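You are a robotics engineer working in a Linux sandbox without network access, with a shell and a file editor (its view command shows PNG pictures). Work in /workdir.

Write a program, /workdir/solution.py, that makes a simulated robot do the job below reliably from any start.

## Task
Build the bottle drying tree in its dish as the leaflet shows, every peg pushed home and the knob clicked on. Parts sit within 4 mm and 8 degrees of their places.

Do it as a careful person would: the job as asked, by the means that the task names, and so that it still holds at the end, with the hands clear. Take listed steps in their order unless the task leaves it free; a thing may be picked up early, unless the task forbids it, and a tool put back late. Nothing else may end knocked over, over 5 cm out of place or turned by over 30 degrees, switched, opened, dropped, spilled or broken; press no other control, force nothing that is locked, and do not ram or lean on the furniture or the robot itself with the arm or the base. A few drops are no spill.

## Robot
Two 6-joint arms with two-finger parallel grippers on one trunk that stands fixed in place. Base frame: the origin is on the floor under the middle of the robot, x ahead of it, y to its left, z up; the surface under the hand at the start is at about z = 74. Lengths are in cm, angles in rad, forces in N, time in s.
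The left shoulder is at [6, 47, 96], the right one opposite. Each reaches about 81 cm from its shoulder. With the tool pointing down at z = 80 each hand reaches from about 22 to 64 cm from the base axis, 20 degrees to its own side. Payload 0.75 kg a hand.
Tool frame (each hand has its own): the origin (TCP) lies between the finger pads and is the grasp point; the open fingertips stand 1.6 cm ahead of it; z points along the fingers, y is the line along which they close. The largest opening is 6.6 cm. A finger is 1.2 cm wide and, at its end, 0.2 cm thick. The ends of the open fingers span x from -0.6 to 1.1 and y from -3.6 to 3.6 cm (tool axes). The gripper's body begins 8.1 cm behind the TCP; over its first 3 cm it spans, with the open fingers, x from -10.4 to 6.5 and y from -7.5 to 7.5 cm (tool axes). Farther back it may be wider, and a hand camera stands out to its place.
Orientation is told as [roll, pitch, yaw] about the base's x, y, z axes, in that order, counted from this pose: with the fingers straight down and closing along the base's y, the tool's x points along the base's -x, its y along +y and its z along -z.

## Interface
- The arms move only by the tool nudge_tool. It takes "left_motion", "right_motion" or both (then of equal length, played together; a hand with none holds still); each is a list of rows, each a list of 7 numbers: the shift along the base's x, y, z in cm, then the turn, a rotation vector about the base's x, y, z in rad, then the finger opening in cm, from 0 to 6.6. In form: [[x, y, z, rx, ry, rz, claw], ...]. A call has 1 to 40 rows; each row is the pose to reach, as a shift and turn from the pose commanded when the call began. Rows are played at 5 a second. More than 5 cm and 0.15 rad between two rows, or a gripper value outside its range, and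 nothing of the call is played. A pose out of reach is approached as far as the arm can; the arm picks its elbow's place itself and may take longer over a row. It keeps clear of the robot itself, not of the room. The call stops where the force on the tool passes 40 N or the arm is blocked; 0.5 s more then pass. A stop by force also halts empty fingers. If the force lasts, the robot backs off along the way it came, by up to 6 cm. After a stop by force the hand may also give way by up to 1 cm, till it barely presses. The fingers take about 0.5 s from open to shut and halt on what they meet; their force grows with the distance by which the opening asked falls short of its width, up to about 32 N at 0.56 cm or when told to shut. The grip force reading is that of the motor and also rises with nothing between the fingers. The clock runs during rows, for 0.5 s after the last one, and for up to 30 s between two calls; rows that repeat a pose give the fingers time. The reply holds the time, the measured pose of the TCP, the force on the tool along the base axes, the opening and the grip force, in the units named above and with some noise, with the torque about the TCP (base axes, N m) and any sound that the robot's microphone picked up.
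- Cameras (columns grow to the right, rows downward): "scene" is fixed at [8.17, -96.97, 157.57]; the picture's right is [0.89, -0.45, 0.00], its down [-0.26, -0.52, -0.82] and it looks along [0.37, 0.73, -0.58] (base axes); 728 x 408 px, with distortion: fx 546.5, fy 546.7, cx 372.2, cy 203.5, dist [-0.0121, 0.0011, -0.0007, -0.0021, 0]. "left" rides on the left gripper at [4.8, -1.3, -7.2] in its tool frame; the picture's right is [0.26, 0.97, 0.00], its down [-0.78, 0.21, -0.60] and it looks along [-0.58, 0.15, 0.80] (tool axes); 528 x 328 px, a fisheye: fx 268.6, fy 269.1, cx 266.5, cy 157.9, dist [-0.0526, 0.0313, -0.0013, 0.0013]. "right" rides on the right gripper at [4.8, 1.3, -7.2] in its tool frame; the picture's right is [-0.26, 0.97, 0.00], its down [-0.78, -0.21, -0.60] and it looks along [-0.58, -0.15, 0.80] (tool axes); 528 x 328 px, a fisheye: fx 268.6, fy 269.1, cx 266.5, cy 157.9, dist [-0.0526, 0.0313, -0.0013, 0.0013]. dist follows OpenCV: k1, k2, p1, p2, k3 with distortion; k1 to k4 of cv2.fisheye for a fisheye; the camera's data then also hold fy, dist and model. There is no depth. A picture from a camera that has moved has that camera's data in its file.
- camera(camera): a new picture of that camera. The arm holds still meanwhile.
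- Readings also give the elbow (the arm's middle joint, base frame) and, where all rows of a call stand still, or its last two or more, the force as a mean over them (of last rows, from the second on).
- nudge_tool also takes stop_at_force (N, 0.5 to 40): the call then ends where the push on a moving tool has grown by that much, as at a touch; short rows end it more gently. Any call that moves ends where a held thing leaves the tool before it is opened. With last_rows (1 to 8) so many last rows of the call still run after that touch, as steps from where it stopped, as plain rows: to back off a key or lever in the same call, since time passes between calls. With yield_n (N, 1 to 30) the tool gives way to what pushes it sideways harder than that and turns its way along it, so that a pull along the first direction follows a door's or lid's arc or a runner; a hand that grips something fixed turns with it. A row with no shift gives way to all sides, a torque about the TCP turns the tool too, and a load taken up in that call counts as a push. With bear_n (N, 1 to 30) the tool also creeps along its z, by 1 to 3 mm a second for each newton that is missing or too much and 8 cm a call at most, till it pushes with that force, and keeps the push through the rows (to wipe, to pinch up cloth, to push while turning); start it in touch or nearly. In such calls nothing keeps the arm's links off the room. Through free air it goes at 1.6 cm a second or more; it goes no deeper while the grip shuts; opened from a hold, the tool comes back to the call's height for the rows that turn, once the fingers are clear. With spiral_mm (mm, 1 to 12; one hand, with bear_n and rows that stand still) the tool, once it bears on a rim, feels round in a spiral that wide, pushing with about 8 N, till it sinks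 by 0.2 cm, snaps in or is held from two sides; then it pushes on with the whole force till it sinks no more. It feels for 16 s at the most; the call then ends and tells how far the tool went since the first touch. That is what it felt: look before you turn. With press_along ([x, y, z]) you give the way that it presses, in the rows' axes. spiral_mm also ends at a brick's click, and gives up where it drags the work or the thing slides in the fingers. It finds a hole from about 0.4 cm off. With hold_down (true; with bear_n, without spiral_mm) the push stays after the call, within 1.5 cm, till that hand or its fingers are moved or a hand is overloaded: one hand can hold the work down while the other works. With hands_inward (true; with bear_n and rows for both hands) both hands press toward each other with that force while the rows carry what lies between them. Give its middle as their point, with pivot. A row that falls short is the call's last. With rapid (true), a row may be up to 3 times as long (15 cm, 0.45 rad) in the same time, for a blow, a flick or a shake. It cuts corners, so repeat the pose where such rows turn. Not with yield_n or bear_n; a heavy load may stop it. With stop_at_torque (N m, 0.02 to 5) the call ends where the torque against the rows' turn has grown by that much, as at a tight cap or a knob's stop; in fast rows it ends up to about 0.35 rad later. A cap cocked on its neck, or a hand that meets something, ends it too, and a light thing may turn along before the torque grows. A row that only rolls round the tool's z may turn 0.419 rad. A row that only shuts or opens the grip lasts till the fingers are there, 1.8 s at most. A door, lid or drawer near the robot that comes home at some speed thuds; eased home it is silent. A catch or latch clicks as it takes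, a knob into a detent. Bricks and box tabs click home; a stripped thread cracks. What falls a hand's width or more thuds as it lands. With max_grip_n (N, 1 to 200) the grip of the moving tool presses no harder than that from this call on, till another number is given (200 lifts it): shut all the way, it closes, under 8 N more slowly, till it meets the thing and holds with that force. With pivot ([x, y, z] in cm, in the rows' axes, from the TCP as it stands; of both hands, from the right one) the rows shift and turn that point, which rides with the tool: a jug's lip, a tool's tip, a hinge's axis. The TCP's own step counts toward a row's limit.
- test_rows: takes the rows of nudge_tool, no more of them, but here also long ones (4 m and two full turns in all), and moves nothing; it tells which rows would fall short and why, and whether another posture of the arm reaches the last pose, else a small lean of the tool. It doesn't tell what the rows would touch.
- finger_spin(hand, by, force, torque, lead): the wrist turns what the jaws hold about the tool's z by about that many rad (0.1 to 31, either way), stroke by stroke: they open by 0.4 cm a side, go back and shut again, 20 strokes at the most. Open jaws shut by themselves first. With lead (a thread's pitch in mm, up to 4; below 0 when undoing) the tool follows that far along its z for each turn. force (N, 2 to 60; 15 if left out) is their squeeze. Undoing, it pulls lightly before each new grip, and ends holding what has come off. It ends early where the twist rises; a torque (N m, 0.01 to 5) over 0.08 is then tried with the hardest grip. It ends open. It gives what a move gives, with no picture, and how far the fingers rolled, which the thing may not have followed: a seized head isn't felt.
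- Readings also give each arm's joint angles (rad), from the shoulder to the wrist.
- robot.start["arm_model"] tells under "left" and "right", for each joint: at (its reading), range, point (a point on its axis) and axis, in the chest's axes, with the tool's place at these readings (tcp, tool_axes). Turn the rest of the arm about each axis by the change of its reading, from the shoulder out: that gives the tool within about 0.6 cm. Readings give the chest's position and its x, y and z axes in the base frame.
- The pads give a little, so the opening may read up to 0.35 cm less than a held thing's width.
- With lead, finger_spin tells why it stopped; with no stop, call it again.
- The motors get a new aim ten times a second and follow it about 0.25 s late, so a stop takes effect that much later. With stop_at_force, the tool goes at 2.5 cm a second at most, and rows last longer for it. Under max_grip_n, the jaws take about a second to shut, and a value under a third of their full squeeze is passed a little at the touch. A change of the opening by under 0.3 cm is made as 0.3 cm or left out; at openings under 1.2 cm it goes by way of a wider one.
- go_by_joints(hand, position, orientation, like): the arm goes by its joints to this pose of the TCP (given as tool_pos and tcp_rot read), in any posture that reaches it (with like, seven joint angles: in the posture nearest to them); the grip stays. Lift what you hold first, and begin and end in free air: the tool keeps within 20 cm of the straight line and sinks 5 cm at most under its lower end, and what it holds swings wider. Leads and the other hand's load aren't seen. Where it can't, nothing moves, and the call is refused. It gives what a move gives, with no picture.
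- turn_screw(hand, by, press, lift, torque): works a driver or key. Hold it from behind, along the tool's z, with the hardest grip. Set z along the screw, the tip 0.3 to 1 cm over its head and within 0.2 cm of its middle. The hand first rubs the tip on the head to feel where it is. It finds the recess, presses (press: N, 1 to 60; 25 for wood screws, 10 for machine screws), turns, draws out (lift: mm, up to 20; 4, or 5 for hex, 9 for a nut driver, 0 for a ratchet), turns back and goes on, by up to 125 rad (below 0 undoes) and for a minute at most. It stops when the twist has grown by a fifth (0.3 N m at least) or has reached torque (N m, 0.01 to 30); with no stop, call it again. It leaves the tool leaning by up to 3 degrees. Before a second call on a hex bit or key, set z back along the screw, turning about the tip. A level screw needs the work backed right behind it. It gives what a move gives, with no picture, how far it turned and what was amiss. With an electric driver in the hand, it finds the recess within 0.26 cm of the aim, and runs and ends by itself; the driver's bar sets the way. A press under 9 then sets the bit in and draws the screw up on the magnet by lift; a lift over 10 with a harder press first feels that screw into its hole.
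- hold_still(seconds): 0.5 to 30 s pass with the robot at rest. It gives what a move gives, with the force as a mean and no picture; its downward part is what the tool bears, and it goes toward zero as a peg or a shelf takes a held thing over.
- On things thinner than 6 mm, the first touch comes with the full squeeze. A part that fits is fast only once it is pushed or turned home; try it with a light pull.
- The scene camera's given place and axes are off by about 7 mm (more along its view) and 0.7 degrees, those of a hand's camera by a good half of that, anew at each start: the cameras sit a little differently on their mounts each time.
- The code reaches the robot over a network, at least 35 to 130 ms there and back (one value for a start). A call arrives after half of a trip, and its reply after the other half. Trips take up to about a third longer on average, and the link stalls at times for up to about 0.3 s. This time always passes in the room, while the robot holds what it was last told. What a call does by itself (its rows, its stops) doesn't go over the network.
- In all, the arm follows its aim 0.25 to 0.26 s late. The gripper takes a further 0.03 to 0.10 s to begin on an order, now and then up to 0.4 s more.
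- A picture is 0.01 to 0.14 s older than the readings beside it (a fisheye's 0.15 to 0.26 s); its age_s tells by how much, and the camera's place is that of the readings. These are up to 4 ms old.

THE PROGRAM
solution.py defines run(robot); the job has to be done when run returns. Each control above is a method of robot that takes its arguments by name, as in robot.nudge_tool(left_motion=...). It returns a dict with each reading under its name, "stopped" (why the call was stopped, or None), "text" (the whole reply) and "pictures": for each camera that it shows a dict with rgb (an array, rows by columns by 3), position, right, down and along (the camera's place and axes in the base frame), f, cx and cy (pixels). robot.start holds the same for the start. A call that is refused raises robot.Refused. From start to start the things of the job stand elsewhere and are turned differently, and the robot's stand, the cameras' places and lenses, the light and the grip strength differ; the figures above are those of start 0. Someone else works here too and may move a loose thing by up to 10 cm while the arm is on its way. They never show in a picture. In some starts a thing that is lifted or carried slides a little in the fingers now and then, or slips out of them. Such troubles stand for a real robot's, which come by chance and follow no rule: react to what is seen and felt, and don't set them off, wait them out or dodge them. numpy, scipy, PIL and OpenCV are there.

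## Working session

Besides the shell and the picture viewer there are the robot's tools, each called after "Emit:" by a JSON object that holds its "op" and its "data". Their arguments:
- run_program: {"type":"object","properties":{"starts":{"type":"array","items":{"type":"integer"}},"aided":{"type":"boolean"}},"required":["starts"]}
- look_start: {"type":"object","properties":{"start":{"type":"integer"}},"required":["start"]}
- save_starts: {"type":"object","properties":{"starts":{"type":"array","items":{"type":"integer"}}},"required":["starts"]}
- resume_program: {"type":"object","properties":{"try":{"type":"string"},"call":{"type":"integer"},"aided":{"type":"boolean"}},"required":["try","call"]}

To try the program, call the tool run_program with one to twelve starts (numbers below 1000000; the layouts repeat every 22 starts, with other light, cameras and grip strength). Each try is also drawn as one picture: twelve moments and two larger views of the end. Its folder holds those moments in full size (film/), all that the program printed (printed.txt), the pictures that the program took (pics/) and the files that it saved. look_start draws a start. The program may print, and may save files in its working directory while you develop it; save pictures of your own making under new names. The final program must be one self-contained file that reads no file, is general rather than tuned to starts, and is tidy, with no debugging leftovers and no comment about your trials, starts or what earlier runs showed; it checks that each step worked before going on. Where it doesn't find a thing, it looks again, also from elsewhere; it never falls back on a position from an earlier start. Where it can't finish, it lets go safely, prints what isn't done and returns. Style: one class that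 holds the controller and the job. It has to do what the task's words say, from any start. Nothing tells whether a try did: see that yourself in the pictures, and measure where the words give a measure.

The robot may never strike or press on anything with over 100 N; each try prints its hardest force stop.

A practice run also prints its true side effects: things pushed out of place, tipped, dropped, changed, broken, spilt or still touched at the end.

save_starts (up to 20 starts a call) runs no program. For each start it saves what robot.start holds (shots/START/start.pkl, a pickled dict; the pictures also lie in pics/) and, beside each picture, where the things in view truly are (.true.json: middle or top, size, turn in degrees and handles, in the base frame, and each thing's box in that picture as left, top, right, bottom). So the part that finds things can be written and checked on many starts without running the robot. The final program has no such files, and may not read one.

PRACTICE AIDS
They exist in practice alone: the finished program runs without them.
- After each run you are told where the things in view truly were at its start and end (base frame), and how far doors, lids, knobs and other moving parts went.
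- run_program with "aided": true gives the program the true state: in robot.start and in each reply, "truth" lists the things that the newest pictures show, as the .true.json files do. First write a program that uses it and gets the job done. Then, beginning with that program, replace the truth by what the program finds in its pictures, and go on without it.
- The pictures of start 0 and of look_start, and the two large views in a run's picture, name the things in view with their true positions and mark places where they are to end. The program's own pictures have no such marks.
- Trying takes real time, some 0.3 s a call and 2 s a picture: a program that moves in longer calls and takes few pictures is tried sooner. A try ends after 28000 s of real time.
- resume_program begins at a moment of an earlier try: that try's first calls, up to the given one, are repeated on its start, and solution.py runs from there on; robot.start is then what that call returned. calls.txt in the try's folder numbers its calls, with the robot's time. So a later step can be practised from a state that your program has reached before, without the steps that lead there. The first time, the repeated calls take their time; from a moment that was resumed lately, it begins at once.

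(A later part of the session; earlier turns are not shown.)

Emit:
{"op": "run_program", "data": {"starts": [0,2,4,6,10,11,12,14], "aided": true}}

```text
start 0: the program ran to its end; ended at 1129 s after 627 calls; force stops 0; side effects: none; picture: runs/032_start0/film.png
truly, at the start (base frame, cm): bottle tree dish middle [49.5, -4.3, 77.1], turned -78.0 degrees; bottle tree hub middle [56.3, 17.0, 78.5], turned 88.0 degrees; bottle peg middle [41.3, 24.0, 79.1], turned -90.0 degrees; bottle peg middle [49.8, 23.9, 79.1], turned -90.0 degrees; bottle peg middle [58.3, 23.9, 79.1], turned -90.0 degrees; bottle peg middle [41.3, 30.0, 79.1], turned -90.0 degrees; bottle tree hub middle [56.5, -22.1, 78.5], turned -90.0 degrees; bottle peg middle [49.8, 29.9, 79.1], turned -90.0 degrees; bottle peg middle [58.3, 29.9, 79.1], turned -90.0 degrees; bottle peg middle [41.0, -33.0, 79.1], turned -90.0 degrees; bottle peg middle [49.5, -33.1, 79.1], turned -90.0 degrees; bottle tree hub middle [43.6, 14.1, 78.5], turned -105.0 degrees; bottle peg middle [58.0, -33.1, 79.1], turned -90.0 degrees; bottle peg middle [40.9, -39.0, 79.1], turned -90.0 degrees; bottle peg middle [49.4, -39.1, 79.1], turned -90.0 degrees; bottle peg middle [57.9, -39.1, 79.1], turned -90.0 degrees
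truly, at the end (base frame, cm): bottle tree dish middle [46.3, -4.2, 77.1], turned -72.0 degrees; bottle tree hub middle [46.2, -4.2, 81.1], turned 17.0 degrees; bottle peg middle [48.5, -0.2, 88.0], turned 84.0 degrees; bottle peg middle [44.9, 0.2, 82.6], turned 132.0 degrees; bottle peg middle [50.7, -3.0, 93.4], turned -109.0 degrees; bottle peg middle [45.1, 0.3, 93.4], turned -166.0 degrees; bottle tree hub middle [46.3, -4.2, 91.9], turned 15.0 degrees; bottle peg middle [50.7, -2.8, 82.6], turned 106.0 degrees; bottle peg middle [42.2, -2.0, 88.0], turned -139.0 degrees; bottle peg middle [43.9, -8.3, 88.0], turned -68.0 degrees; bottle peg middle [47.6, -8.7, 82.6], turned -19.0 degrees; bottle tree hub middle [46.2, -4.2, 86.5], turned 60.0 degrees; bottle peg middle [41.8, -5.4, 93.4], turned -57.0 degrees; bottle peg middle [47.5, -8.7, 93.4], turned 14.0 degrees; bottle peg middle [41.8, -5.6, 82.6], turned -73.0 degrees; bottle peg middle [50.3, -6.5, 88.0], turned -30.0 degrees
The drying tree is built.

start 2: the program ran to its end; ended at 1221 s after 685 calls; force stops 0; side effects: none; picture: runs/032_start2/film.png
truly, at the start (base frame, cm): bottle tree dish middle [57.1, 4.7, 77.1], turned -91.0 degrees; bottle tree hub middle [59.9, 24.5, 78.5], turned 95.0 degrees; bottle peg middle [46.4, 33.3, 79.1], turned -91.0 degrees; bottle peg middle [54.9, 33.2, 79.1], turned -91.0 degrees; bottle peg middle [63.4, 33.2, 79.1], turned -91.0 degrees; bottle peg middle [46.5, 39.3, 79.1], turned -91.0 degrees; bottle tree hub middle [40.1, -14.1, 78.5], turned -17.0 degrees; bottle peg middle [55.0, 39.2, 79.1], turned -91.0 degrees; bottle peg middle [63.5, 39.2, 79.1], turned -91.0 degrees; bottle peg middle [45.8, -23.7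, 79.1], turned -91.0 degrees; bottle peg middle [54.3, -23.8, 79.1], turned -91.0 degrees; bottle tree hub middle [41.4, 22.5, 78.5], turned 115.0 degrees; bottle peg middle [62.8, -23.8, 79.1], turned -91.0 degrees; bottle peg middle [45.8, -29.7, 79.1], turned -91.0 degrees; bottle peg middle [54.3, -29.8, 79.1], turned -91.0 degrees; bottle peg middle [62.8, -29.8, 79.1], turned -91.0 degrees
truly, at the end (base frame, cm): bottle tree dish middle [53.3, 5.3, 77.1], turned -82.0 degrees; bottle tree hub middle [53.3, 5.3, 86.5], turned 49.0 degrees; bottle peg middle [56.3, 8.9, 88.0], turned 139.0 degrees; bottle peg middle [49.7, 8.4, 88.0], turned 35.0 degrees; bottle peg middle [57.9, 5.6, 93.4], turned 125.0 degrees; bottle peg middle [57.9, 5.8, 82.6], turned -67.0 degrees; bottle tree hub middle [53.3, 5.3, 81.1], turned 6.0 degrees; bottle peg middle [52.8, 10.0, 82.6], turned 96.0 degrees; bottle peg middle [53.0, 10.0, 93.4], turned -144.0 degrees; bottle peg middle [48.7, 4.9, 82.6], turned -121.0 degrees; bottle peg middle [50.3, 1.8, 88.0], turned 170.0 degrees; bottle tree hub middle [53.3, 5.3, 91.9], turned -87.0 degrees; bottle peg middle [48.6, 5.1, 93.4], turned -99.0 degrees; bottle peg middle [56.8, 2.3, 88.0], turned -96.0 degrees; bottle peg middle [53.8, 0.7, 82.6], turned -139.0 degrees; bottle peg middle [53.5, 0.7, 93.4], turned -9.0 degrees
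The drying tree is built.

start 4: the program ran to its end; ended at 1177 s after 620 calls; force stops 0; side effects: none; picture: runs/032_start4/film.png
truly, at the start (base frame, cm): bottle tree dish middle [37.0, 9.0, 77.1], turned -90.0 degrees; bottle tree hub middle [41.5, 26.5, 78.5], turned -90.0 degrees; bottle peg middle [26.0, 37.5, 79.1], turned -90.0 degrees; bottle peg middle [34.5, 37.5, 79.1], turned -90.0 degrees; bottle peg middle [43.0, 37.5, 79.1], turned -90.0 degrees; bottle peg middle [26.0, 43.5, 79.1], turned -90.0 degrees; bottle tree hub middle [41.5, -8.5, 78.5], turned -90.0 degrees; bottle peg middle [34.5, 43.5, 79.1], turned -90.0 degrees; bottle peg middle [43.0, 43.5, 79.1], turned -90.0 degrees; bottle peg middle [26.0, -19.5, 79.1], turned -90.0 degrees; bottle peg middle [34.5, -19.5, 79.1], turned -90.0 degrees; bottle tree hub middle [23.3, 24.7, 78.5], turned 3.0 degrees; bottle peg middle [43.0, -19.5, 79.1], turned -90.0 degrees; bottle peg middle [26.0, -25.5, 79.1], turned -90.0 degrees; bottle peg middle [34.5, -25.5, 79.1], turned -90.0 degrees; bottle peg middle [43.0, -25.5, 79.1], turned -90.0 degrees
truly, at the end (base frame, cm): bottle tree dish middle [37.5, 9.2, 77.1], turned -85.0 degrees; bottle tree hub middle [37.5, 9.3, 86.5], turned -133.0 degrees; bottle peg middle [37.3, 13.9, 93.4], turned -142.0 degrees; bottle peg middle [40.7, 12.7, 88.0], turned 138.0 degrees; bottle peg middle [37.2, 13.9, 82.6], turned 116.0 degrees; bottle peg middle [42.1, 9.5, 93.4], turned 93.0 degrees; bottle tree hub middle [37.5, 9.3, 81.1], turned -176.0 degrees; bottle peg middle [32.9, 9.0, 82.6], turned -124.0 degrees; bottle peg middle [34.1, 12.4, 88.0], turned -132.0 degrees; bottle peg middle [40.9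, 6.1, 88.0], turned 12.0 degrees; bottle peg middle [37.8, 4.6, 82.6], turned -33.0 degrees; bottle tree hub middle [37.5, 9.3, 91.9], turned 3.0 degrees; bottle peg middle [37.7, 4.7, 93.4], turned -35.0 degrees; bottle peg middle [34.4, 5.8, 88.0], turned -41.0 degrees; bottle peg middle [42.1, 9.6, 82.6], turned 94.0 degrees; bottle peg middle [32.8, 9.1, 93.4], turned -86.0 degrees
The drying tree is built.

start 6: the program ran to its end; ended at 1188 s after 667 calls; force stops 0; side effects: tree peg3 is still touched; tree peg7 is still touched; picture: runs/032_start6/film.png
truly, at the start (base frame, cm): bottle tree dish middle [42.7, -12.4, 77.1], turned -90.0 degrees; bottle tree hub middle [42.2, 8.7, 78.5], turned -17.0 degrees; bottle peg middle [31.7, 16.1, 79.1], turned -90.0 degrees; bottle peg middle [40.2, 16.1, 79.1], turned -90.0 degrees; bottle peg middle [48.7, 16.1, 79.1], turned -90.0 degrees; bottle peg middle [31.7, 22.1, 79.1], turned -90.0 degrees; bottle tree hub middle [38.6, -32.7, 78.5], turned -82.0 degrees; bottle peg middle [40.2, 22.1, 79.1], turned -90.0 degrees; bottle peg middle [48.7, 22.1, 79.1], turned -90.0 degrees; bottle peg middle [31.6, -40.9, 79.1], turned -90.0 degrees; bottle peg middle [40.1, -40.9, 79.1], turned -90.0 degrees; bottle tree hub middle [26.1, -3.9, 78.5], turned 36.0 degrees; bottle peg middle [48.6, -40.9, 79.1], turned -90.0 degrees; bottle peg middle [31.6, -46.9, 79.1], turned -90.0 degrees; bottle peg middle [40.1, -46.9, 79.1], turned -90.0 degrees; bottle peg middle [48.6, -46.9, 79.1], turned -90.0 degrees
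truly, at the end (base frame, cm): bottle tree dish middle [37.7, -14.6, 77.1], turned -100.0 degrees; bottle tree hub middle [37.7, -14.6, 81.1], turned -101.0 degrees; bottle peg middle [41.5, -11.8, 88.0], turned 58.0 degrees; bottle peg middle [33.2, -13.7, 82.6], turned -104.0 degrees; bottle peg middle [39.5, -6.3, 98.0], turned 5.0 degrees; bottle peg middle [38.6, -38.2, 97.6], turned 61.0 degrees; bottle tree hub middle [37.7, -14.5, 86.5], turned -145.0 degrees; bottle peg middle [38.6, -10.0, 82.6], turned 132.0 degrees; bottle peg middle [34.9, -10.9, 88.0], turned 171.0 degrees; bottle peg middle [30.5, -35.7, 93.9], turned -44.0 degrees; bottle peg middle [42.3, -15.4, 82.6], turned 42.0 degrees; bottle tree hub middle [35.1, -36.9, 94.3], turned 76.0 degrees; bottle peg middle [36.9, -19.1, 82.6], turned -48.0 degrees; bottle peg middle [31.7, -46.9, 79.1], turned -90.0 degrees; bottle peg middle [40.3, -18.4, 88.0], turned 35.0 degrees; bottle peg middle [33.9, -17.2, 88.0], turned -54.0 degrees

start 10: the program ran to its end; ended at 1174 s after 653 calls; force stops 0; side effects: none; picture: runs/032_start10/film.png
truly, at the start (base frame, cm): bottle tree dish middle [47.9, -3.5, 77.1], turned -89.0 degrees; bottle tree hub middle [51.6, 17.2, 78.5], turned -84.0 degrees; bottle peg middle [36.6, 24.9, 79.1], turned -89.0 degrees; bottle peg middle [45.1, 25.0, 79.1], turned -89.0 degrees; bottle peg middle [53.6, 25.1, 79.1], turned -89.0 degrees; bottle peg middle [36.6, 30.9, 79.1], turned -89.0 degrees; bottle tree hub middle [31.2, -5.1, 78.5], turned -65.0 degrees; bottle peg middle [45.1, 31.0, 79.1], turned -89.0 degrees; bottle peg middle [53.6, 31.1, 79.1], turned -89.0 degrees; bottle peg middle [37.2, -32.1, 79.1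], turned -89.0 degrees; bottle peg middle [45.7, -32.0, 79.1], turned -89.0 degrees; bottle tree hub middle [31.0, 8.0, 78.5], turned 169.0 degrees; bottle peg middle [54.2, -31.9, 79.1], turned -89.0 degrees; bottle peg middle [37.2, -38.1, 79.1], turned -89.0 degrees; bottle peg middle [45.7, -38.0, 79.1], turned -89.0 degrees; bottle peg middle [54.2, -37.9, 79.1], turned -89.0 degrees
truly, at the end (base frame, cm): bottle tree dish middle [47.7, -3.7, 77.1], turned -85.0 degrees; bottle tree hub middle [47.7, -3.7, 81.1], turned -176.0 degrees; bottle peg middle [50.7, -0.2, 88.0], turned 75.0 degrees; bottle peg middle [43.1, -4.0, 82.6], turned -152.0 degrees; bottle peg middle [52.3, -3.4, 93.4], turned -22.0 degrees; bottle peg middle [47.3, 0.9, 93.4], turned -174.0 degrees; bottle tree hub middle [47.6, -3.7, 91.9], turned 4.0 degrees; bottle peg middle [44.2, -0.7, 88.0], turned -130.0 degrees; bottle peg middle [47.4, 0.9, 82.6], turned 148.0 degrees; bottle peg middle [48.0, -8.3, 93.4], turned 6.0 degrees; bottle peg middle [44.6, -7.2, 88.0], turned -40.0 degrees; bottle tree hub middle [47.7, -3.7, 86.5], turned -131.0 degrees; bottle peg middle [51.2, -6.8, 88.0], turned -95.0 degrees; bottle peg middle [43.0, -4.1, 93.4], turned -85.0 degrees; bottle peg middle [48.0, -8.3, 82.6], turned -58.0 degrees; bottle peg middle [52.3, -3.4, 82.6], turned 31.0 degrees
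The drying tree is built.

start 11: the program ran to its end; ended at 1279 s after 725 calls; force stops 0; side effects: none; picture: runs/032_start11/film.png
truly, at the start (base frame, cm): bottle tree dish middle [57.0, -1.0, 77.1], turned -90.0 degrees; bottle tree hub middle [61.3, 17.8, 78.5], turned 47.0 degrees; bottle peg middle [46.0, 27.5, 79.1], turned -90.0 degrees; bottle peg middle [54.5, 27.5, 79.1], turned -90.0 degrees; bottle peg middle [63.0, 27.5, 79.1], turned -90.0 degrees; bottle peg middle [46.0, 33.5, 79.1], turned -90.0 degrees; bottle tree hub middle [61.5, -18.5, 78.5], turned -90.0 degrees; bottle peg middle [54.5, 33.5, 79.1], turned -90.0 degrees; bottle peg middle [63.0, 33.5, 79.1], turned -90.0 degrees; bottle peg middle [46.0, -29.5, 79.1], turned -90.0 degrees; bottle peg middle [54.5, -29.5, 79.1], turned -90.0 degrees; bottle tree hub middle [49.9, 19.7, 78.5], turned 79.0 degrees; bottle peg middle [63.0, -29.5, 79.1], turned -90.0 degrees; bottle peg middle [46.0, -35.5, 79.1], turned -90.0 degrees; bottle peg middle [54.5, -35.5, 79.1], turned -90.0 degrees; bottle peg middle [63.0, -35.5, 79.1], turned -90.0 degrees
truly, at the end (base frame, cm): bottle tree dish middle [53.1, -2.1, 77.1], turned -70.0 degrees; bottle tree hub middle [53.1, -2.1, 81.1], turned 21.0 degrees; bottle peg middle [48.8, -3.8, 82.6], turned -138.0 degrees; bottle peg middle [48.9, -0.1, 88.0], turned -75.0 degrees; bottle peg middle [63.0, 27.5, 79.1], turned -90.0 degrees; bottle peg middle [55.1, 2.1, 88.0], turned 154.0 degrees; bottle tree hub middle [53.1, -2.1, 86.5], turned -26.0 degrees; bottle peg middle [51.5, 2.3, 82.6], turned -40.0 degrees; bottle peg middle [51.6, 2.3, 93.4], turned -147.0 degrees; bottle peg middle [57.4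, -0.4, 82.6], turned 127.0 degrees; bottle peg middle [51.1, -6.3, 88.0], turned 168.0 degrees; bottle tree hub middle [53.1, -2.1, 91.9], turned 19.0 degrees; bottle peg middle [63.0, -29.5, 79.1], turned -90.0 degrees; bottle peg middle [57.3, -4.1, 88.0], turned 63.0 degrees; bottle peg middle [54.8, -6.4, 82.6], turned -45.0 degrees; bottle peg middle [54.6, -6.5, 93.4], turned 4.0 degrees
Not in place: 2 x peg, 1 x cup, 1 x knob.

start 12: the program ran to its end; ended at 1120 s after 594 calls; force stops 0; side effects: none; picture: runs/032_start12/film.png
truly, at the start (base frame, cm): bottle tree dish middle [42.0, 1.0, 77.1], turned -89.0 degrees; bottle tree hub middle [45.9, 20.3, 78.5], turned 11.0 degrees; bottle peg middle [30.7, 29.4, 79.1], turned -89.0 degrees; bottle peg middle [39.2, 29.5, 79.1], turned -89.0 degrees; bottle peg middle [47.7, 29.5, 79.1], turned -89.0 degrees; bottle peg middle [30.7, 35.4, 79.1], turned -89.0 degrees; bottle tree hub middle [25.4, -16.0, 78.5], turned -43.0 degrees; bottle peg middle [39.2, 35.5, 79.1], turned -89.0 degrees; bottle peg middle [47.7, 35.5, 79.1], turned -89.0 degrees; bottle peg middle [31.2, -27.6, 79.1], turned -89.0 degrees; bottle peg middle [39.7, -27.5, 79.1], turned -89.0 degrees; bottle tree hub middle [25.7, -4.4, 78.5], turned 79.0 degrees; bottle peg middle [48.2, -27.5, 79.1], turned -89.0 degrees; bottle peg middle [31.3, -33.6, 79.1], turned -89.0 degrees; bottle peg middle [39.8, -33.5, 79.1], turned -89.0 degrees; bottle peg middle [48.3, -33.5, 79.1], turned -89.0 degrees
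truly, at the end (base frame, cm): bottle tree dish middle [41.2, 1.1, 77.1], turned -100.0 degrees; bottle tree hub middle [41.1, 1.1, 91.9], turned -97.0 degrees; bottle peg middle [38.3, 4.7, 88.0], turned 154.0 degrees; bottle peg middle [44.8, 3.9, 88.0], turned 66.0 degrees; bottle peg middle [45.8, 0.4, 82.6], turned 83.0 degrees; bottle peg middle [36.5, 1.6, 93.4], turned -79.0 degrees; bottle tree hub middle [41.1, 1.1, 81.1], turned -8.0 degrees; bottle peg middle [41.6, 5.7, 93.4], turned 175.0 degrees; bottle peg middle [41.8, 5.7, 82.6], turned 136.0 degrees; bottle peg middle [36.6, 1.7, 82.6], turned -133.0 degrees; bottle tree hub middle [41.1, 1.1, 86.5], turned 38.0 degrees; bottle peg middle [45.7, 0.5, 93.4], turned 87.0 degrees; bottle peg middle [37.5, -1.8, 88.0], turned -49.0 degrees; bottle peg middle [44.0, -2.6, 88.0], turned 38.0 degrees; teal stopper cup middle [41.1, 1.1, 96.2], turned 128.0 degrees; carrying knob middle [41.1, 1.1, 99.0], turned -38.0 degrees
The drying tree is built.

start 14: the program ran to its end; ended at 1238 s after 685 calls; force stops 0; side effects: none; picture: runs/032_start14/film.png
truly, at the start (base frame, cm): bottle tree dish middle [41.6, -4.1, 77.1], turned -90.0 degrees; bottle tree hub middle [46.3, 13.4, 78.5], turned -90.0 degrees; bottle peg middle [30.8, 24.5, 79.1], turned -90.0 degrees; bottle peg middle [39.3, 24.4, 79.1], turned -90.0 degrees; bottle peg middle [47.8, 24.4, 79.1], turned -90.0 degrees; bottle peg middle [30.9, 30.5, 79.1], turned -90.0 degrees; bottle tree hub middle [46.0, -21.6, 78.5], turned -90.0 degrees; bottle peg middle [39.4, 30.4, 79.1], turned -90.0 degrees; bottle peg middle [47.9, 30.4, 79.1], turned -90.0 degrees; bottle peg middle [30.4, -32.5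, 79.1], turned -90.0 degrees; bottle peg middle [38.9, -32.6, 79.1], turned -90.0 degrees; bottle tree hub middle [35.6, 15.0, 78.5], turned -170.0 degrees; bottle peg middle [47.4, -32.6, 79.1], turned -90.0 degrees; bottle peg middle [30.4, -38.5, 79.1], turned -90.0 degrees; bottle peg middle [38.9, -38.6, 79.1], turned -90.0 degrees; bottle peg middle [47.4, -38.6, 79.1], turned -90.0 degrees
truly, at the end (base frame, cm): bottle tree dish middle [41.6, -3.6, 77.1], turned -99.0 degrees; bottle tree hub middle [41.6, -3.6, 81.1], turned 173.0 degrees; bottle peg middle [45.2, -0.7, 88.0], turned 9.0 degrees; bottle peg middle [46.2, -4.2, 82.6], turned 84.0 degrees; bottle peg middle [42.1, 1.0, 93.4], turned -155.0 degrees; bottle peg middle [37.0, -3.1, 93.4], turned -83.0 degrees; bottle tree hub middle [41.6, -3.6, 91.9], turned -96.0 degrees; bottle peg middle [42.2, 1.0, 82.6], turned 136.0 degrees; bottle peg middle [38.6, 0.1, 87.9], turned -178.0 degrees; bottle peg middle [44.5, -7.2, 88.0], turned 39.0 degrees; bottle peg middle [41.0, -8.3, 82.6], turned -43.0 degrees; bottle tree hub middle [41.6, -3.6, 86.5], turned 39.0 degrees; bottle peg middle [41.1, -8.2, 93.4], turned -42.0 degrees; bottle peg middle [38.0, -6.6, 88.0], turned -116.0 degrees; bottle peg middle [37.0, -3.1, 82.6], turned -94.0 degrees; bottle peg middle [46.2, -4.1, 93.4], turned 85.0 degrees
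Not in place: 1 x peg.
```

```bash
cd /workdir; for s in 6 11 14; do echo == $s; cut -c1-230 runs/032_start$s/dev.txt | grep -v "^\[[0-9]*\]   \(key\|leave\)" | tail -42; done
```

```text
== 6
[520]   load right peg11 ['LOADX n124 sh0.57 su18 (0 0 0)(0.00 0.00 0.00)']
[522]   load right peg11 ['LOADX n112 sh0.54 su6 (0 0 0)(0.00 0.00 0.00)']
[527]   load right peg11 ['LOADX n116 sh0.47 su10 (0 0 0)(0.00 0.00 0.00)']
[529]   load right peg11 ['LOADX n120 sh0.54 su9 (0 0 0)(0.00 0.00 0.00)']
[535]   load right peg11 ['LOADX n124 sh0.60 su21 (0 0 0)(0.00 0.00 0.00)']
[537]   load right peg11 ['LOADX n107 sh0.34 su6 (0 0 0)(0.00 0.00 0.00)']
[541]   load right peg11 ['LOADX n119 sh0.50 su12 (0 0 0)(0.00 0.00 0.00)']
[553]   load right peg11 ['LOADX n120 sh0.45 su9 (0 0 0)(0.00 0.00 0.00)']
[557]   load right peg11 ['LOADX n121 sh0.50 su12 (0 0 0)(0.00 0.00 0.00)']
[559]   load right peg11 ['LOADX n116 sh0.58 su8 (0 0 0)(0.00 0.00 0.00)']
[565]   load right peg11 ['LOADX n121 sh0.57 su6 (0 0 0)(0.00 0.00 0.00)']
[569] search: unfound ['peg6'] dish0(40 -11) cup16(26 -15) knob17(25 -30)
[569] assemble@512 l peg3 c0.2 r peg11 c0.2 t=1018
[572] TROUBLE the hub is not where it was step/add_pegs/assemble/line_up/sight/expect
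[576]   load right peg11 ['LOADX n117 sh0.55 su3 (0 0 0)(0.00 0.00 0.00)']
[578]   load right peg11 ['LOADX n111 sh0.41 su12 (0 0 0)(0.00 0.00 0.00)']
[584]   load right peg11 ['LOADX n120 sh0.50 su7 (0 0 0)(0.00 0.00 0.00)']
[588]   load right peg11 ['LOADX n123 sh0.60 su16 (0 0 0)(0.00 0.00 0.00)']
[590]   load right peg11 ['LOADX n123 sh0.54 su12 (0 0 0)(0.00 0.00 0.00)']
[598]   load right peg11 ['LOADX n109 sh0.34 su6 (0 0 0)(0.00 0.00 0.00)']
[600]   load right peg11 ['LOADX n147 sh0.35 su22 (0 0 0)(0.00 0.00 0.00)']
[600]   gone dish0 loose (40 -11)
[606]   load right peg11 ['LOADX n130 sh0.52 su16 (0 0 0)(0.00 0.00 0.00)']
[608]   load right peg11 ['LOADX n120 sh0.50 su7 (0 0 0)(0.00 0.00 0.00)']
[614]   load right peg11 ['LOADX n119 sh0.47 su8 (0 0 0)(0.00 0.00 0.00)']
[616] search: unfound ['dish0', 'peg6'] cup16(26 -15) knob17(25 -30)
[616] TROUBLE a dish is not to be found step/need
[618]   load right peg11 ['LOADX n124 sh0.45 su2 (0 0 0)(0.00 0.00 0.00)']
[628]   gone peg6 glimpsed (23 18)
[630]   load right peg11 ['LOADX n114 sh0.37 su14 (0 0 0)(0.00 0.00 0.00)']
[634]   load right peg11 ['LOADX n114 sh0.39 su12 (0 0 0)(0.00 0.00 0.00)']
[636]   load right peg11 ['LOADX n138 sh0.36 su18 (0 0 0)(0.00 0.00 0.00)']
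[638]   load right peg11 ['LOADX n98 sh0.59 su10 (0 0 0)(0.00 0.00 0.00)']
[646]   load right peg11 ['LOADX n129 sh0.47 su2 (0 0 0)(0.00 0.00 0.00)']
[648]   load right peg11 ['LOADX n136 sh0.35 su4 (0 0 0)(0.00 0.00 0.00)']
[654]   load right peg11 ['LOADX n123 sh0.52 su15 (0 0 0)(0.00 0.00 0.00)']
[656]   load right peg11 ['LOADX n110 sh0.48 su8 (0 0 0)(0.00 0.00 0.00)']
[662]   load right peg11 ['LOADX n100 sh0.31 su13 (0 0 0)(0.00 0.00 0.00)']
[664] search: unfound ['peg6'] dish0(38 -15) cup16(26 -15) knob17(25 -30)
[664] assemble@616 l peg3 c1.2 r peg11 c0.2 t=1181
[667] TROUBLE the hub is not where it was step/add_pegs/assemble/line_up/sight/expect
[667] END t=1187 real 2505 {'peg': 4, 'cup': 1, 'knob': 1} pegs 8 proud max 0.02 z(81.1 86.5 94.3) true yaws -100 -101 -145 dish moved 5.5 -10
== 11
[240] assemble@239 r hub13 c0.0 t=427
[260]   press True (-0.13 0.07 1.64) -> 4N (-0.03 0.13 0.13)
[267]   seat hub13(-0.02 0.00 0.09) T(0.3 -0.4 0.0)y-0
[280] assemble@279 l peg3 c0.8 r peg12 c0.1 t=495
[302]   press True (0.11 0.18 1.92)(0.08 -0.10 1.81) -> 15N (0.13 0.10 -0.02)(0.10 -0.17 -0.43)
[309]   seat peg3(0.00 -0.00 -0.03) peg12(0.01 -0.02 0.24) 
[325] TROUBLE the hub is not where it was step/add_pegs/turn_tree/move_tree/expect
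[329] search: unfound [] dish0(54 -3) hub15(50 19) cup16(52 -19) knob17(40 -38)
[343] move@325 r lean 0.6 by 11 turned -15 (53.8 -2.8) T(0.2 -0.3 -0.0)y-0 true yaws -107 -15 -60
[352]   got r hub13 off (0.27 -0.06 0.28) (1 0 -0) w 1.5
[359] move@343 r lean 0.8 by 60 turned 34 (53.1 -2.6) T(0.2 -0.4 -0.0)y-1 true yaws -54 35 -10
[372] assemble@371 l peg8 c0.6 r peg9 c0.1 t=667
[395]   press True (0.12 0.07 2.02)(-0.02 -0.07 1.81) -> 15N (0.13 0.18 -0.00)(0.03 0.12 -0.47)
[402]   seat peg8(-0.03 0.00 0.15) peg9(-0.01 0.02 0.25) 
[412] assemble@411 l hub15 c0.4 t=747
[431]   press True (0.08 0.13 1.48) -> 4N (0.02 0.14 0.13)
[438]   seat hub15(-0.03 -0.01 0.04) T(0.3 -0.3 0.0)y-1
[448]   got r hub15 off (0.23 -0.05 0.25) (0 0 0) w 1.5
[456] move@438 r lean 0.6 by -37 turned 4 (52.7 -1.9) T(0.2 -0.4 -0.0)y-1 true yaws -83 7 -40 4
[469] assemble@468 l peg5 c0.2 r peg2 c0.2 t=850
[477]   load left peg5 ['LOADX n190 sh0.60 su0 (0 0 0)(0.00 0.00 0.00)']
[490]   press True (0.04 0.20 1.84)(0.00 -0.18 1.84) -> 12N (0.31 0.16 -0.16)(0.11 -0.16 -0.12)
[497]   seat peg5(0.01 0.01 -0.03) peg2(0.01 -0.02 0.17) 
[512] move@497 r lean 0.6 by 29 turned 18 (53.3 -2.3) T(0.2 -0.3 -0.0)y1 true yaws -71 19 -29 16
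[527] move@512 r lean 0.6 by 14 turned 20 (53.3 -2.4) T(0.2 -0.3 -0.0)y-1 true yaws -71 21 -27 20
[541] move@527 r lean 0.6 by 11 turned 22 (53.0 -2.6) T(-0.1 -0.5 -0.0)y0 true yaws -71 21 -26 21
[550]   got r hub15 off (0.25 -0.05 0.15) (0 0 0) w 1.5
[555] move@541 r lean 0.6 by 11 turned 16 (53.3 -2.4) T(0.2 -0.4 -0.0)y0 true yaws -71 17 -30 14
[564]   got r hub15 off (0.21 0.04 0.22) (-0 0 -0) w 1.5
[569] move@555 r lean 0.6 by 17 turned 17 (53.4 -2.4) T(0.3 -0.3 -0.0)y-0 true yaws -71 19 -28 16
[583] move@569 r lean 0.6 by 14 turned 20 (53.3 -2.4) T(0.2 -0.4 -0.0)y-1 true yaws -71 21 -27 20
[597] move@583 r lean 0.6 by 11 turned 21 (53.3 -2.5) T(0.2 -0.4 -0.0)y-0 true yaws -71 20 -27 20
[611] move@597 r lean 0.6 by 11 turned 19 (53.3 -2.4) T(0.2 -0.4 -0.0)y-0 true yaws -71 20 -28 18
[625] move@611 r lean 0.6 by 14 turned 19 (53.1 -2.6) T(0.0 -0.5 -0.0)y-1 true yaws -71 20 -27 18
[639] move@625 r lean 0.6 by 14 turned 18 (53.3 -2.4) T(0.2 -0.3 -0.0)y-0 true yaws -71 18 -29 17
[653] move@639 r lean 0.6 by 14 turned 19 (53.3 -2.4) T(0.2 -0.4 -0.0)y-1 true yaws -71 20 -28 18
[667] move@653 r lean 0.6 by 14 turned 19 (53.4 -2.4) T(0.2 -0.3 -0.0)y-1 true yaws -71 20 -27 18
[681] move@667 r lean 0.6 by 14 turned 21 (53.4 -2.4) T(0.3 -0.3 -0.0)y-1 true yaws -71 21 -26 20
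[695] move@681 r lean 0.6 by 14 turned 18 (53.4 -2.4) T(0.3 -0.3 -0.0)y-0 true yaws -70 20 -28 17
[709] move@695 r lean 0.6 by 14 turned 21 (53.1 -2.6) T(0.0 -0.4 -0.0)y-0 true yaws -70 21 -25 20
[723] move@709 r lean 0.6 by 11 turned 20 (53.4 -2.4) T(0.2 -0.3 -0.0)y-0 true yaws -70 21 -26 19
[725] END t=1279 real 2302 {'peg': 2, 'cup': 1, 'knob': 1} pegs 10 proud max 0.02 z(81.1 86.5 91.9) true yaws -70 21 -26 19 dish moved 4.1 20
== 14
[253]   press True (0.05 -0.08 1.58) -> 4N (0.09 -0.05 0.11)
[260]   seat hub14(0.02 -0.00 0.05) T(0.8 0.8 -0.0)y2
[273] assemble@272 l peg3 c0.7 r peg9 c0.2 t=480
[298]   press True (-0.11 -0.04 1.76)(0.17 0.02 2.00) -> 18N (-0.14 0.16 -0.43)(-0.15 -0.14 -0.28)
[301]   load right peg9 ['LOAD n123 sh0.72 su9 (0 -2 0)(-0.12 -0.01 -0.31)']
[305]   seat peg3(-0.00 0.02 0.10) peg9(0.04 0.02 -0.24) 
[315]   got r hub14 off (0.10 0.06 0.30) (-0 0 0) w 1.5
[323] move@305 r lean 0.2 by -112 turned -32 (41.8 -3.5) T(0.8 0.6 -0.1)y2 true yaws -122 147 11
[336] assemble@335 l peg4 c0.3 r peg10 c0.2 t=606
[344]   load left peg4 ['LOAD n169 sh0.69 su1 (-1 3 -0)(-0.10 0.11 0.47)']
[363]   press True (-0.07 0.19 1.77)(0.08 -0.29 1.95) -> 9N (0.13 0.27 -0.60)(0.01 -0.28 -0.11)
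[365]   load left peg4 ['LOAD n136 sh0.62 su15 (0 -2 -0)(0.06 -0.05 -0.37)']
[370]   seat peg4(0.03 0.02 0.18) peg10(0.00 -0.02 0.28) 
[380] assemble@379 r hub13 c0.0 t=689
[400]   press True (0.02 0.09 1.62) -> 4N (-0.04 0.05 0.17)
[407]   seat hub13(0.04 -0.05 0.11) T(0.7 0.7 0.0)y1
[420] assemble@419 l peg5 c0.4 r peg11 c0.4 t=752
[445]   press True (0.09 -0.13 1.98)(-0.04 0.17 1.82) -> 21N (-0.16 -0.02 -0.26)(0.01 0.28 -0.48)
[454]   seat peg5(-0.01 -0.01 0.03) peg11(0.01 0.03 0.48) PROUD 
[454] assemble@454 l peg5 c0.3 r peg11 c0.3 t=815
[466]   got l peg5 off (0.45 0.14 0.18) (0 0 -0) w 1.04
[474]   press True (0.02 -0.15 0.04)(0.01 0.10 0.42) -> 24N (-0.25 -0.09 -0.61)(0.15 0.19 -0.53)
[476]   load left peg5 ['LOAD n146 sh0.75 su4 (-0 -6 1)(-0.56 0.11 -0.14)']
[483]   seat peg5(-0.00 0.00 -0.02) peg11(0.02 0.00 0.57) PROUD 
[483] assemble@483 l peg5 c0.3 r peg11 c0.3 t=862
[502]   press True (0.03 -0.27 0.03)(0.00 0.01 0.47) -> 21N (-0.17 0.01 -0.56)(0.07 0.05 -0.54)
[504]   load left peg5 ['LOAD n140 sh0.79 su3 (-0 -5 0)(-0.51 0.06 -0.29)']
[511]   seat peg5(0.01 0.01 -0.02) peg11(0.02 0.01 0.45) PROUD 
[529] move@511 r lean 0.4 by -49 turned -75 (41.8 -3.2) T(0.8 0.6 -0.1)y1 true yaws -164 105 -32 -167
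[542] assemble@541 l peg6 c0.1 r peg12 c0.1 t=962
[569]   press True (0.02 -0.11 1.87)(-0.03 -0.09 1.91) -> 24N (0.07 0.10 -0.36)(-0.04 -0.03 -0.40)
[576]   seat peg6(0.04 -0.00 0.12) peg12(0.02 -0.01 0.14) 
[586]   got l hub13 off (0.40 -0.01 0.27) (0 0 -0) w 1.5
[594] move@576 l lean 0.8 by 74 turned -4 (42.1 -2.9) T(0.6 0.8 -0.1)y2 true yaws -99 173 40 -95
[616] assemble@615 r cup16 c0.0 t=1121
[637]   press True (-0.08 0.04 1.60) -> 4N (0.02 0.11 0.00)
[644]   seat cup16(0.00 0.01 0.11) 
[654] assemble@653 l knob17 c0.0 t=1185
[676]   !! None snap
[676]   press True (0.01 0.08 0.97) -> 18N (0.12 0.19 -0.05)
[683]   seat knob17(0.02 0.03 -0.03) 
[685] END t=1238 real 2590 {'peg': 1} pegs 12 proud max 0.06 z(81.1 86.5 91.9) true yaws -99 173 39 -96 dish moved 0.5 -9
```

```bash
cd /workdir && for s in 0 2 4 10 12; do echo == $s; grep -E "TROUBLE|LOST|DOWN|END|!!|gone|PROUD|search|press False" runs/032_start$s/dev.txt | cut -c1-200; done
```

```text
== 0
[52] search: unfound [] dish0(49 -4) hub13(56 -22) hub14(56 17) hub15(43 14) cup16(33 -12) knob17(38 -26)
[93]   DOWN ['cup(32.7 -12.4 76.8) t21 y163']
[224]   gone hub13 loose (56 -22)
[249]   gone hub13 glimpsed (55 5)
[256] search: unfound [] dish0(47 -4) hub13(46 -22) cup16(33 -12) knob17(37 -26)
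[498]   press False (-0.21 -0.29 1.99)(0.01 -0.02 1.85) -> 6N (-0.22 -0.21 2.08)(0.11 -0.10 0.91)
[618]   !! None snap
[627] END t=1129 real 2253 {} pegs 12 proud max 0.04 z(81.1 86.5 91.9) true yaws -72 17 60 15 dish moved 3.2 6
== 2
[42] search: unfound [] dish0(57 5) hub13(60 25) hub14(40 -14) hub15(42 23) cup16(62 -15) knob17(40 -27)
[494] TROUBLE the hub is not where it was step/add_pegs/turn_tree/move_tree/expect
[498] search: unfound [] dish0(53 4) cup16(62 -15) knob17(40 -27)
[516] TROUBLE the hub is not where it was step/add_pegs/turn_tree/move_tree/expect
[520] search: unfound [] dish0(53 5) cup16(62 -15) knob17(40 -27)
[676]   !! None snap
[685] END t=1221 real 2427 {} pegs 12 proud max 0.07 z(81.1 86.5 91.9) true yaws -82 6 49 -87 dish moved 3.8 9
== 4
[66] search: unfound [] dish0(38 9) hub13(42 27) hub14(42 -9) hub15(24 25) cup16(33 -5) knob17(23 -13)
[611]   !! None snap
[620] END t=1177 real 2390 {} pegs 12 proud max 0.04 z(81.1 86.5 91.9) true yaws -85 -176 -133 3 dish moved 0.5 5
== 10
[60] search: unfound [] dish0(48 -3) hub13(51 18) hub14(31 8) hub15(31 -5) cup16(46 -21) knob17(32 -23)
[644]   !! None snap
[653] END t=1174 real 2274 {} pegs 12 proud max 0.04 z(81.1 86.5 91.9) true yaws -85 -176 -131 4 dish moved 0.3 4
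== 12
[46] search: unfound [] dish0(42 2) hub13(26 -4) hub14(46 21) hub15(26 -16) cup16(39 -17) knob17(28 8)
[585]   !! None snap
[594] END t=1119 real 2215 {} pegs 12 proud max 0.07 z(81.1 86.5 91.9) true yaws -100 -8 38 -97 dish moved 0.8 -11
```

```bash
cd /workdir && cut -c1-230 runs/032_start6/dev.txt | grep -v "^\[[0-9]*\]   \(key\)" | head -75
```

```text
[59] search: unfound [] dish0(43 -13) hub13(38 -33) hub14(42 9) hub15(26 -4) cup16(26 -15) knob17(25 -30)
[73] assemble@72 r hub14 c0.0 t=112
[92]   press True (-0.05 0.03 1.53) -> 4N (-0.10 0.00 0.16)
[95]   leave 0.17
[99]   seat hub14(-0.04 -0.01 0.09) T(-0.1 -0.3 0.0)y-1
[113] move@99 r lean 0.0 by 0 turned -2 (42.5 -12.2) T(-0.1 -0.4 -0.1)y-0 true yaws -92 -93
[126] assemble@125 l peg1 c0.6 r peg7 c0.1 t=203
[150]   press True (-0.07 0.16 1.94)(0.05 -0.04 1.78) -> 18N (0.06 0.19 -0.42)(0.16 0.00 -0.38)
[152]   load left peg1 ['LOAD n132 sh0.77 su7 (-1 -2 -0)(-0.08 0.03 -0.31)']
[153]   leave -0.19 -0.32
[157]   seat peg1(0.01 0.01 0.12) peg7(0.00 -0.00 -0.03) 
[167]   got r hub14 off (0.28 0.01 0.29) (-0 0 -0) w 1.5
[173] move@157 r lean 0.0 by -77 turned -78 (41.7 -11.0) T(-0.1 -0.3 -0.1)y-0 true yaws -168 -169
[186] assemble@185 l peg2 c0.2 r peg8 c0.1 t=320
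[211]   press True (-0.00 0.05 1.74)(0.15 0.01 1.87) -> 18N (0.10 0.05 -0.51)(0.18 -0.02 -0.42)
[213]   load left peg2 ['LOAD n133 sh0.86 su13 (-0 -1 -0)(-0.10 0.10 -0.34)']
[214]   leave -0.16 -0.19
[218]   seat peg2(-0.00 0.00 0.09) peg8(0.00 -0.00 0.14) 
[228] assemble@227 r hub13 c0.0 t=396
[249]   press True (-0.06 0.00 1.67) -> 4N (0.08 -0.10 0.19)
[252]   leave 0.22
[256]   seat hub13(-0.02 0.00 0.10) T(-0.2 -0.2 -0.0)y-1
[266]   got r hub13 off (0.16 0.23 0.20) (-0 0 -0) w 1.5
[273] move@256 r lean 0.0 by 43 turned -35 (41.4 -11.0) T(-0.2 -0.2 -0.1)y-1 true yaws -127 -126 -171
[286] assemble@285 l peg4 c0.1 r peg9 c0.1 t=501
[310]   press True (-0.07 -0.06 1.87)(-0.05 -0.04 1.77) -> 15N (-0.01 0.32 -0.32)(-0.02 -0.21 -0.25)
[313]   leave -0.07 -0.09
[319]   seat peg4(-0.00 -0.00 0.00) peg9(0.00 0.00 0.15) 
[336] move@319 r lean 0.0 by 83 turned 45 (41.9 -11.3) T(-0.1 -0.3 -0.1)y-0 true yaws -46 -46 -90
[349] assemble@348 l peg5 c0.3 r peg10 c0.1 t=624
[372]   press True (0.06 -0.16 1.85)(-0.01 -0.11 1.78) -> 18N (-0.09 0.18 -0.32)(0.07 -0.08 -0.47)
[375]   load right peg10 ['LOAD n116 sh0.86 su13 (0 -0 -0)(-0.07 -0.06 -0.31)']
[375]   leave -0.03 -0.11
[379]   seat peg5(0.01 0.02 0.19) peg10(0.03 -0.02 0.19) 
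[389]   got r hub15 off (-0.27 0.00 -0.17) (-0 -1 -0) w 1.5
[390] assemble@389 r hub15 c0.0 t=705
[409]   press True (-0.00 -0.04 1.37) -> 4N (0.10 0.00 0.17)
[412]   leave 0.22
[416]   seat hub15(0.04 -0.00 0.10) T(-0.2 -0.1 -0.0)y-0
[429] assemble@428 l peg6 c0.0 r peg11 c0.3 t=773
[451]   press False (-0.05 -0.01 1.95)(-0.06 0.12 1.79) -> 18N (-0.97 0.21 0.36)(-0.24 -1.14 -0.70)
[455]   load left peg6 ['LOAD n157 sh0.82 su4 (0 -8 0)(-0.56 0.02 -0.17)']
[456] TROUBLE the hub is not where it was step/add_pegs/assemble/line_up/sight/expect
[457]   !! stopped in row 8 (right hand): the arm was blocked; the commanded pose is now the measured one None
[459] TROUBLE an arm was stopped on its way step/withdraw/slide/through/perform
[460]   !! stopped in row 6 (right hand): the arm was blocked; the commanded pose is now the measured one None
[461]   LOST peg6 (34 4 101)
[463]   load right peg11 ['LOADX n166 sh0.54 su18 (0 0 0)(0.00 0.00 0.00)']
[465]   load right peg11 ['LOADX n110 sh0.46 su16 (0 0 0)(0.00 0.00 0.00)']
[467]   load right peg11 ['LOADX n117 sh0.46 su8 (0 0 0)(0.00 0.00 0.00)']
[469]   load right peg11 ['LOADX n116 sh0.47 su6 (0 0 0)(0.00 0.00 0.00)']
[473]   load right peg11 ['LOADX n111 sh0.43 su14 (0 0 0)(0.00 0.00 0.00)']
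[477]   load right peg11 ['LOADX n116 sh0.47 su15 (0 0 0)(0.00 0.00 0.00)']
[479]   load right peg11 ['LOADX n115 sh0.42 su7 (0 0 0)(0.00 0.00 0.00)']
[485]   load right peg11 ['LOADX n114 sh0.57 su10 (0 0 0)(0.00 0.00 0.00)']
[489]   load right peg11 ['LOADX n116 sh0.52 su22 (0 0 0)(0.00 0.00 0.00)']
[499] search: unfound ['peg6'] dish0(42 -11) cup16(26 -15) knob17(25 -30)
[509] assemble@508 l peg3 c0.1 r peg11 c0.3 t=919
[512] TROUBLE the hub is not where it was step/add_pegs/assemble/line_up/sight/expect
[516]   load right peg11 ['LOADX n118 sh0.43 su24 (0 0 0)(0.00 0.00 0.00)']
[518]   load right peg11 ['LOADX n119 sh0.52 su3 (0 0 0)(0.00 0.00 0.00)']
[520]   load right peg11 ['LOADX n124 sh0.57 su18 (0 0 0)(0.00 0.00 0.00)']
[522]   load right peg11 ['LOADX n112 sh0.54 su6 (0 0 0)(0.00 0.00 0.00)']
[527]   load right peg11 ['LOADX n116 sh0.47 su10 (0 0 0)(0.00 0.00 0.00)']
[529]   load right peg11 ['LOADX n120 sh0.54 su9 (0 0 0)(0.00 0.00 0.00)']
[535]   load right peg11 ['LOADX n124 sh0.60 su21 (0 0 0)(0.00 0.00 0.00)']
[537]   load right peg11 ['LOADX n107 sh0.34 su6 (0 0 0)(0.00 0.00 0.00)']
[541]   load right peg11 ['LOADX n119 sh0.50 su12 (0 0 0)(0.00 0.00 0.00)']
[553]   load right peg11 ['LOADX n120 sh0.45 su9 (0 0 0)(0.00 0.00 0.00)']
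[557]   load right peg11 ['LOADX n121 sh0.50 su12 (0 0 0)(0.00 0.00 0.00)']
[559]   load right peg11 ['LOADX n116 sh0.58 su8 (0 0 0)(0.00 0.00 0.00)']
[565]   load right peg11 ['LOADX n121 sh0.57 su6 (0 0 0)(0.00 0.00 0.00)']
[569] search: unfound ['peg6'] dish0(40 -11) cup16(26 -15) knob17(25 -30)
[569] assemble@512 l peg3 c0.2 r peg11 c0.2 t=1018
[572] TROUBLE the hub is not where it was step/add_pegs/assemble/line_up/sight/expect
```

View /workdir/runs/032_start6/film.png

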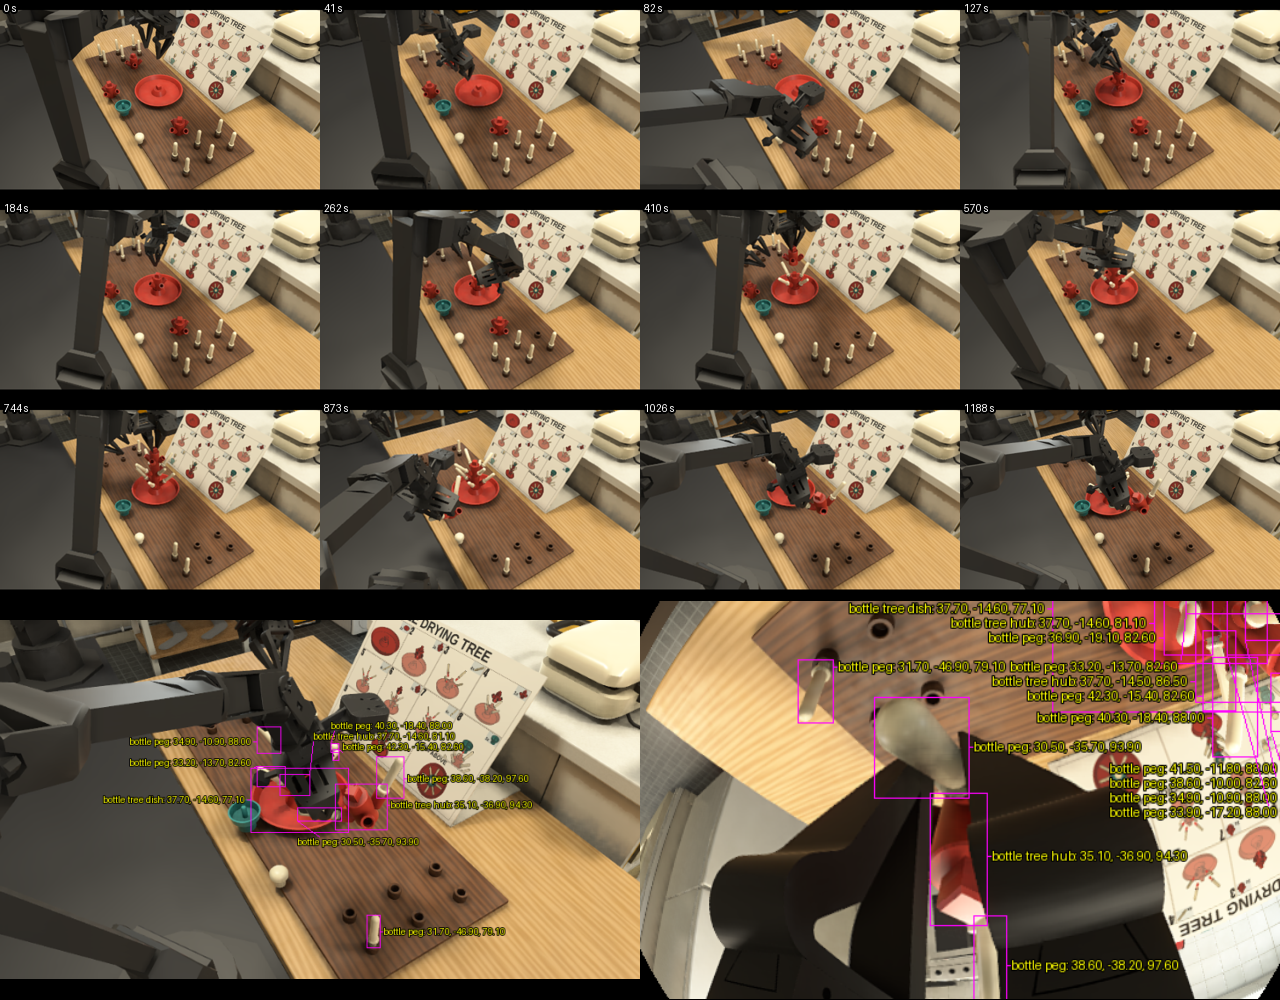

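```bash
cd /workdir && awk '/^\[42[89]\]/,/^\[463\]/' runs/032_start6/det.txt | cut -c1-260; sed -n '440,462p' runs/032_start6/calls.txt | cut -c1-200
```

```text
[428]   grip [1.05, 1.05]
[428]     got l peg6 off (0.12 0.02 0.15) (-0 0 0) w 1.05
[428]     got r peg11 off (0.04 0.02 0.05) (-0 0 0) w 1.05
[428]   STEP t=771 real 1407
[429] assemble@428 l peg6 c0.0 r peg11 c0.3 t=773
[431]   see l LOAD n168 sh0.83 su1 (0 0 0)(-0.05 0.01 0.01) | hub15 n279 sh0.79 r0.0 su1 d0.10 T(-0.2 -0.0 -0.1)y-0 | hub13 n152 sh0.80 r0.0 su1 d0.01 T(-0.2 -0.1 -0.1)y-0
[433]   see r LOAD n162 sh0.77 su4 (-1 1 1)(-0.12 0.05 -0.06) | dish0 n30 sh1.00 r0.0 su1 d0.04 T(-0.2 -0.2 -0.1)y-0 | hub15 n350 sh0.84 r0.0 su6 d0.05 T(-0.2 -0.1 -0.1)y-0 | hub13 n86 sh0.70 r0.0 su2 d0.02 T(-0.1 -0.2 -0.1)y-0
[437]   see l LOAD n170 sh0.79 su1 (0 -0 -0)(0.00 -0.02 -0.02) | dish0 n31 sh0.97 r0.0 su2 d0.01 T(-0.1 -0.2 -0.1)y-0 | hub15 n245 sh0.82 r0.0 su5 d0.02 T(-0.2 -0.1 -0.1)y-0 | Xpeg10 n64 sh0.00 r0.0 su1 d0.00  | hub13 n163 sh0.68 r0.0 su2 d0.02 T(-0.1 -0.2 -0.
[438]   see r LOAD n164 sh0.68 su2 (1 -1 -0)(0.03 -0.02 -0.03) | dish0 n47 sh0.98 r0.0 su0 d0.00 T(-0.2 -0.2 -0.1)y-0 | hub15 n282 sh0.84 r0.0 su5 d0.02 T(-0.2 -0.1 -0.1)y-0 | hub13 n130 sh0.83 r0.0 su3 d0.02 T(-0.1 -0.2 -0.1)y-0
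[441]   line_up (0.01 0.08 3.38)(0.07 0.12 3.08) (-0.06 -0.04 2.69)(-0.03 -0.03 2.98) (0.09 -0.09 2.48)(-0.02 0.04 2.31) (-0.05 -0.01 1.95)(-0.06 0.12 1.79)
[451]   press from (-0.05 -0.01 1.95)(-0.06 0.12 1.79)
      3N (0.21 -0.35 1.74)(-0.01 0.19 1.68)
      6N (0.25 -0.36 1.73)(-0.01 0.15 1.46)
      9N (0.15 -0.38 1.75)(-0.03 0.04 1.13)
      9N (0.26 -0.51 1.75)(0.14 0.05 0.81)
      9N (0.39 -0.45 1.70)(0.02 0.14 0.45)
      9N (0.29 -0.39 1.73)(-0.02 0.07 0.14)
      9N (0.31 -0.40 1.71)(-0.12 0.09 0.06)
      12N (0.32 -0.40 1.73)(-0.13 -0.03 -0.02)
      15N (0.30 -0.43 1.72)(-0.10 -0.03 -0.03)
      18N (-0.97 0.21 0.36)(-0.24 -1.14 -0.70)
[451]   press False (-0.05 -0.01 1.95)(-0.06 0.12 1.79) -> 18N (-0.97 0.21 0.36)(-0.24 -1.14 -0.70)
[455]   load left peg6 ['LOAD n157 sh0.82 su4 (0 -8 0)(-0.56 0.02 -0.17)']
[455]   see l LOAD n157 sh0.82 su4 (0 -8 0)(-0.56 0.02 -0.17) | Xhub15 n233 sh0.39 r0.0 su7 d0.00  | hub13 n171 sh0.75 r0.0 su2 d0.06 T(-0.2 -0.2 -0.1)y-0
[456]   see l LOAD n159 sh0.79 su0 (0 0 0)(0.01 -0.00 -0.00) | dish0 n35 sh1.00 r0.0 su0 d0.11 T(-0.1 -0.1 -0.1)y-1 | Xhub15 n217 sh0.32 r0.0 su2 d0.00  | hub13 n169 sh0.82 r0.0 su1 d0.05 T(-0.1 -0.1 -0.1)y-0
[456]   line_up (0.03 0.27 2.61)(-0.04 -3.00 0.69)
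[456] TROUBLE the hub is not where it was step/add_pegs/assemble/line_up/sight/expect
[456]   STEP t=829 real 1574
[457]   !! stopped in row 8 (right hand): the arm was blocked; the commanded pose is now the measured one None
[459] TROUBLE an arm was stopped on its way step/withdraw/slide/through/perform
[459]   STEP t=834 real 1579
[460]   !! stopped in row 6 (right hand): the arm was blocked; the commanded pose is now the measured one None
[461]   LOST peg6 (34 4 101)
[463]   load right peg11 ['LOADX n166 sh0.54 su18 (0 0 0)(0.00 0.00 0.00)']
440 797.1 s nudge_tool
441 799.4 s nudge_tool
442 801.8 s nudge_tool
443 804.1 s nudge_tool
444 806.5 s nudge_tool
445 808.9 s nudge_tool
446 811.4 s nudge_tool
447 813.8 s nudge_tool
448 816.2 s nudge_tool
449 818.5 s nudge_tool
450 820.9 s nudge_tool
451 823.5 s nudge_tool
452 825.2 s nudge_tool
453 826.8 s nudge_tool
454 829.2 s nudge_tool
455 829.2 s camera
456 829.8 s camera
457 832.5 s nudge_tool
458 833.3 s go_by_joints
459 834.1 s go_by_joints
460 835.9 s nudge_tool
461 836.6 s go_by_joints
462 839.6 s nudge_tool
```

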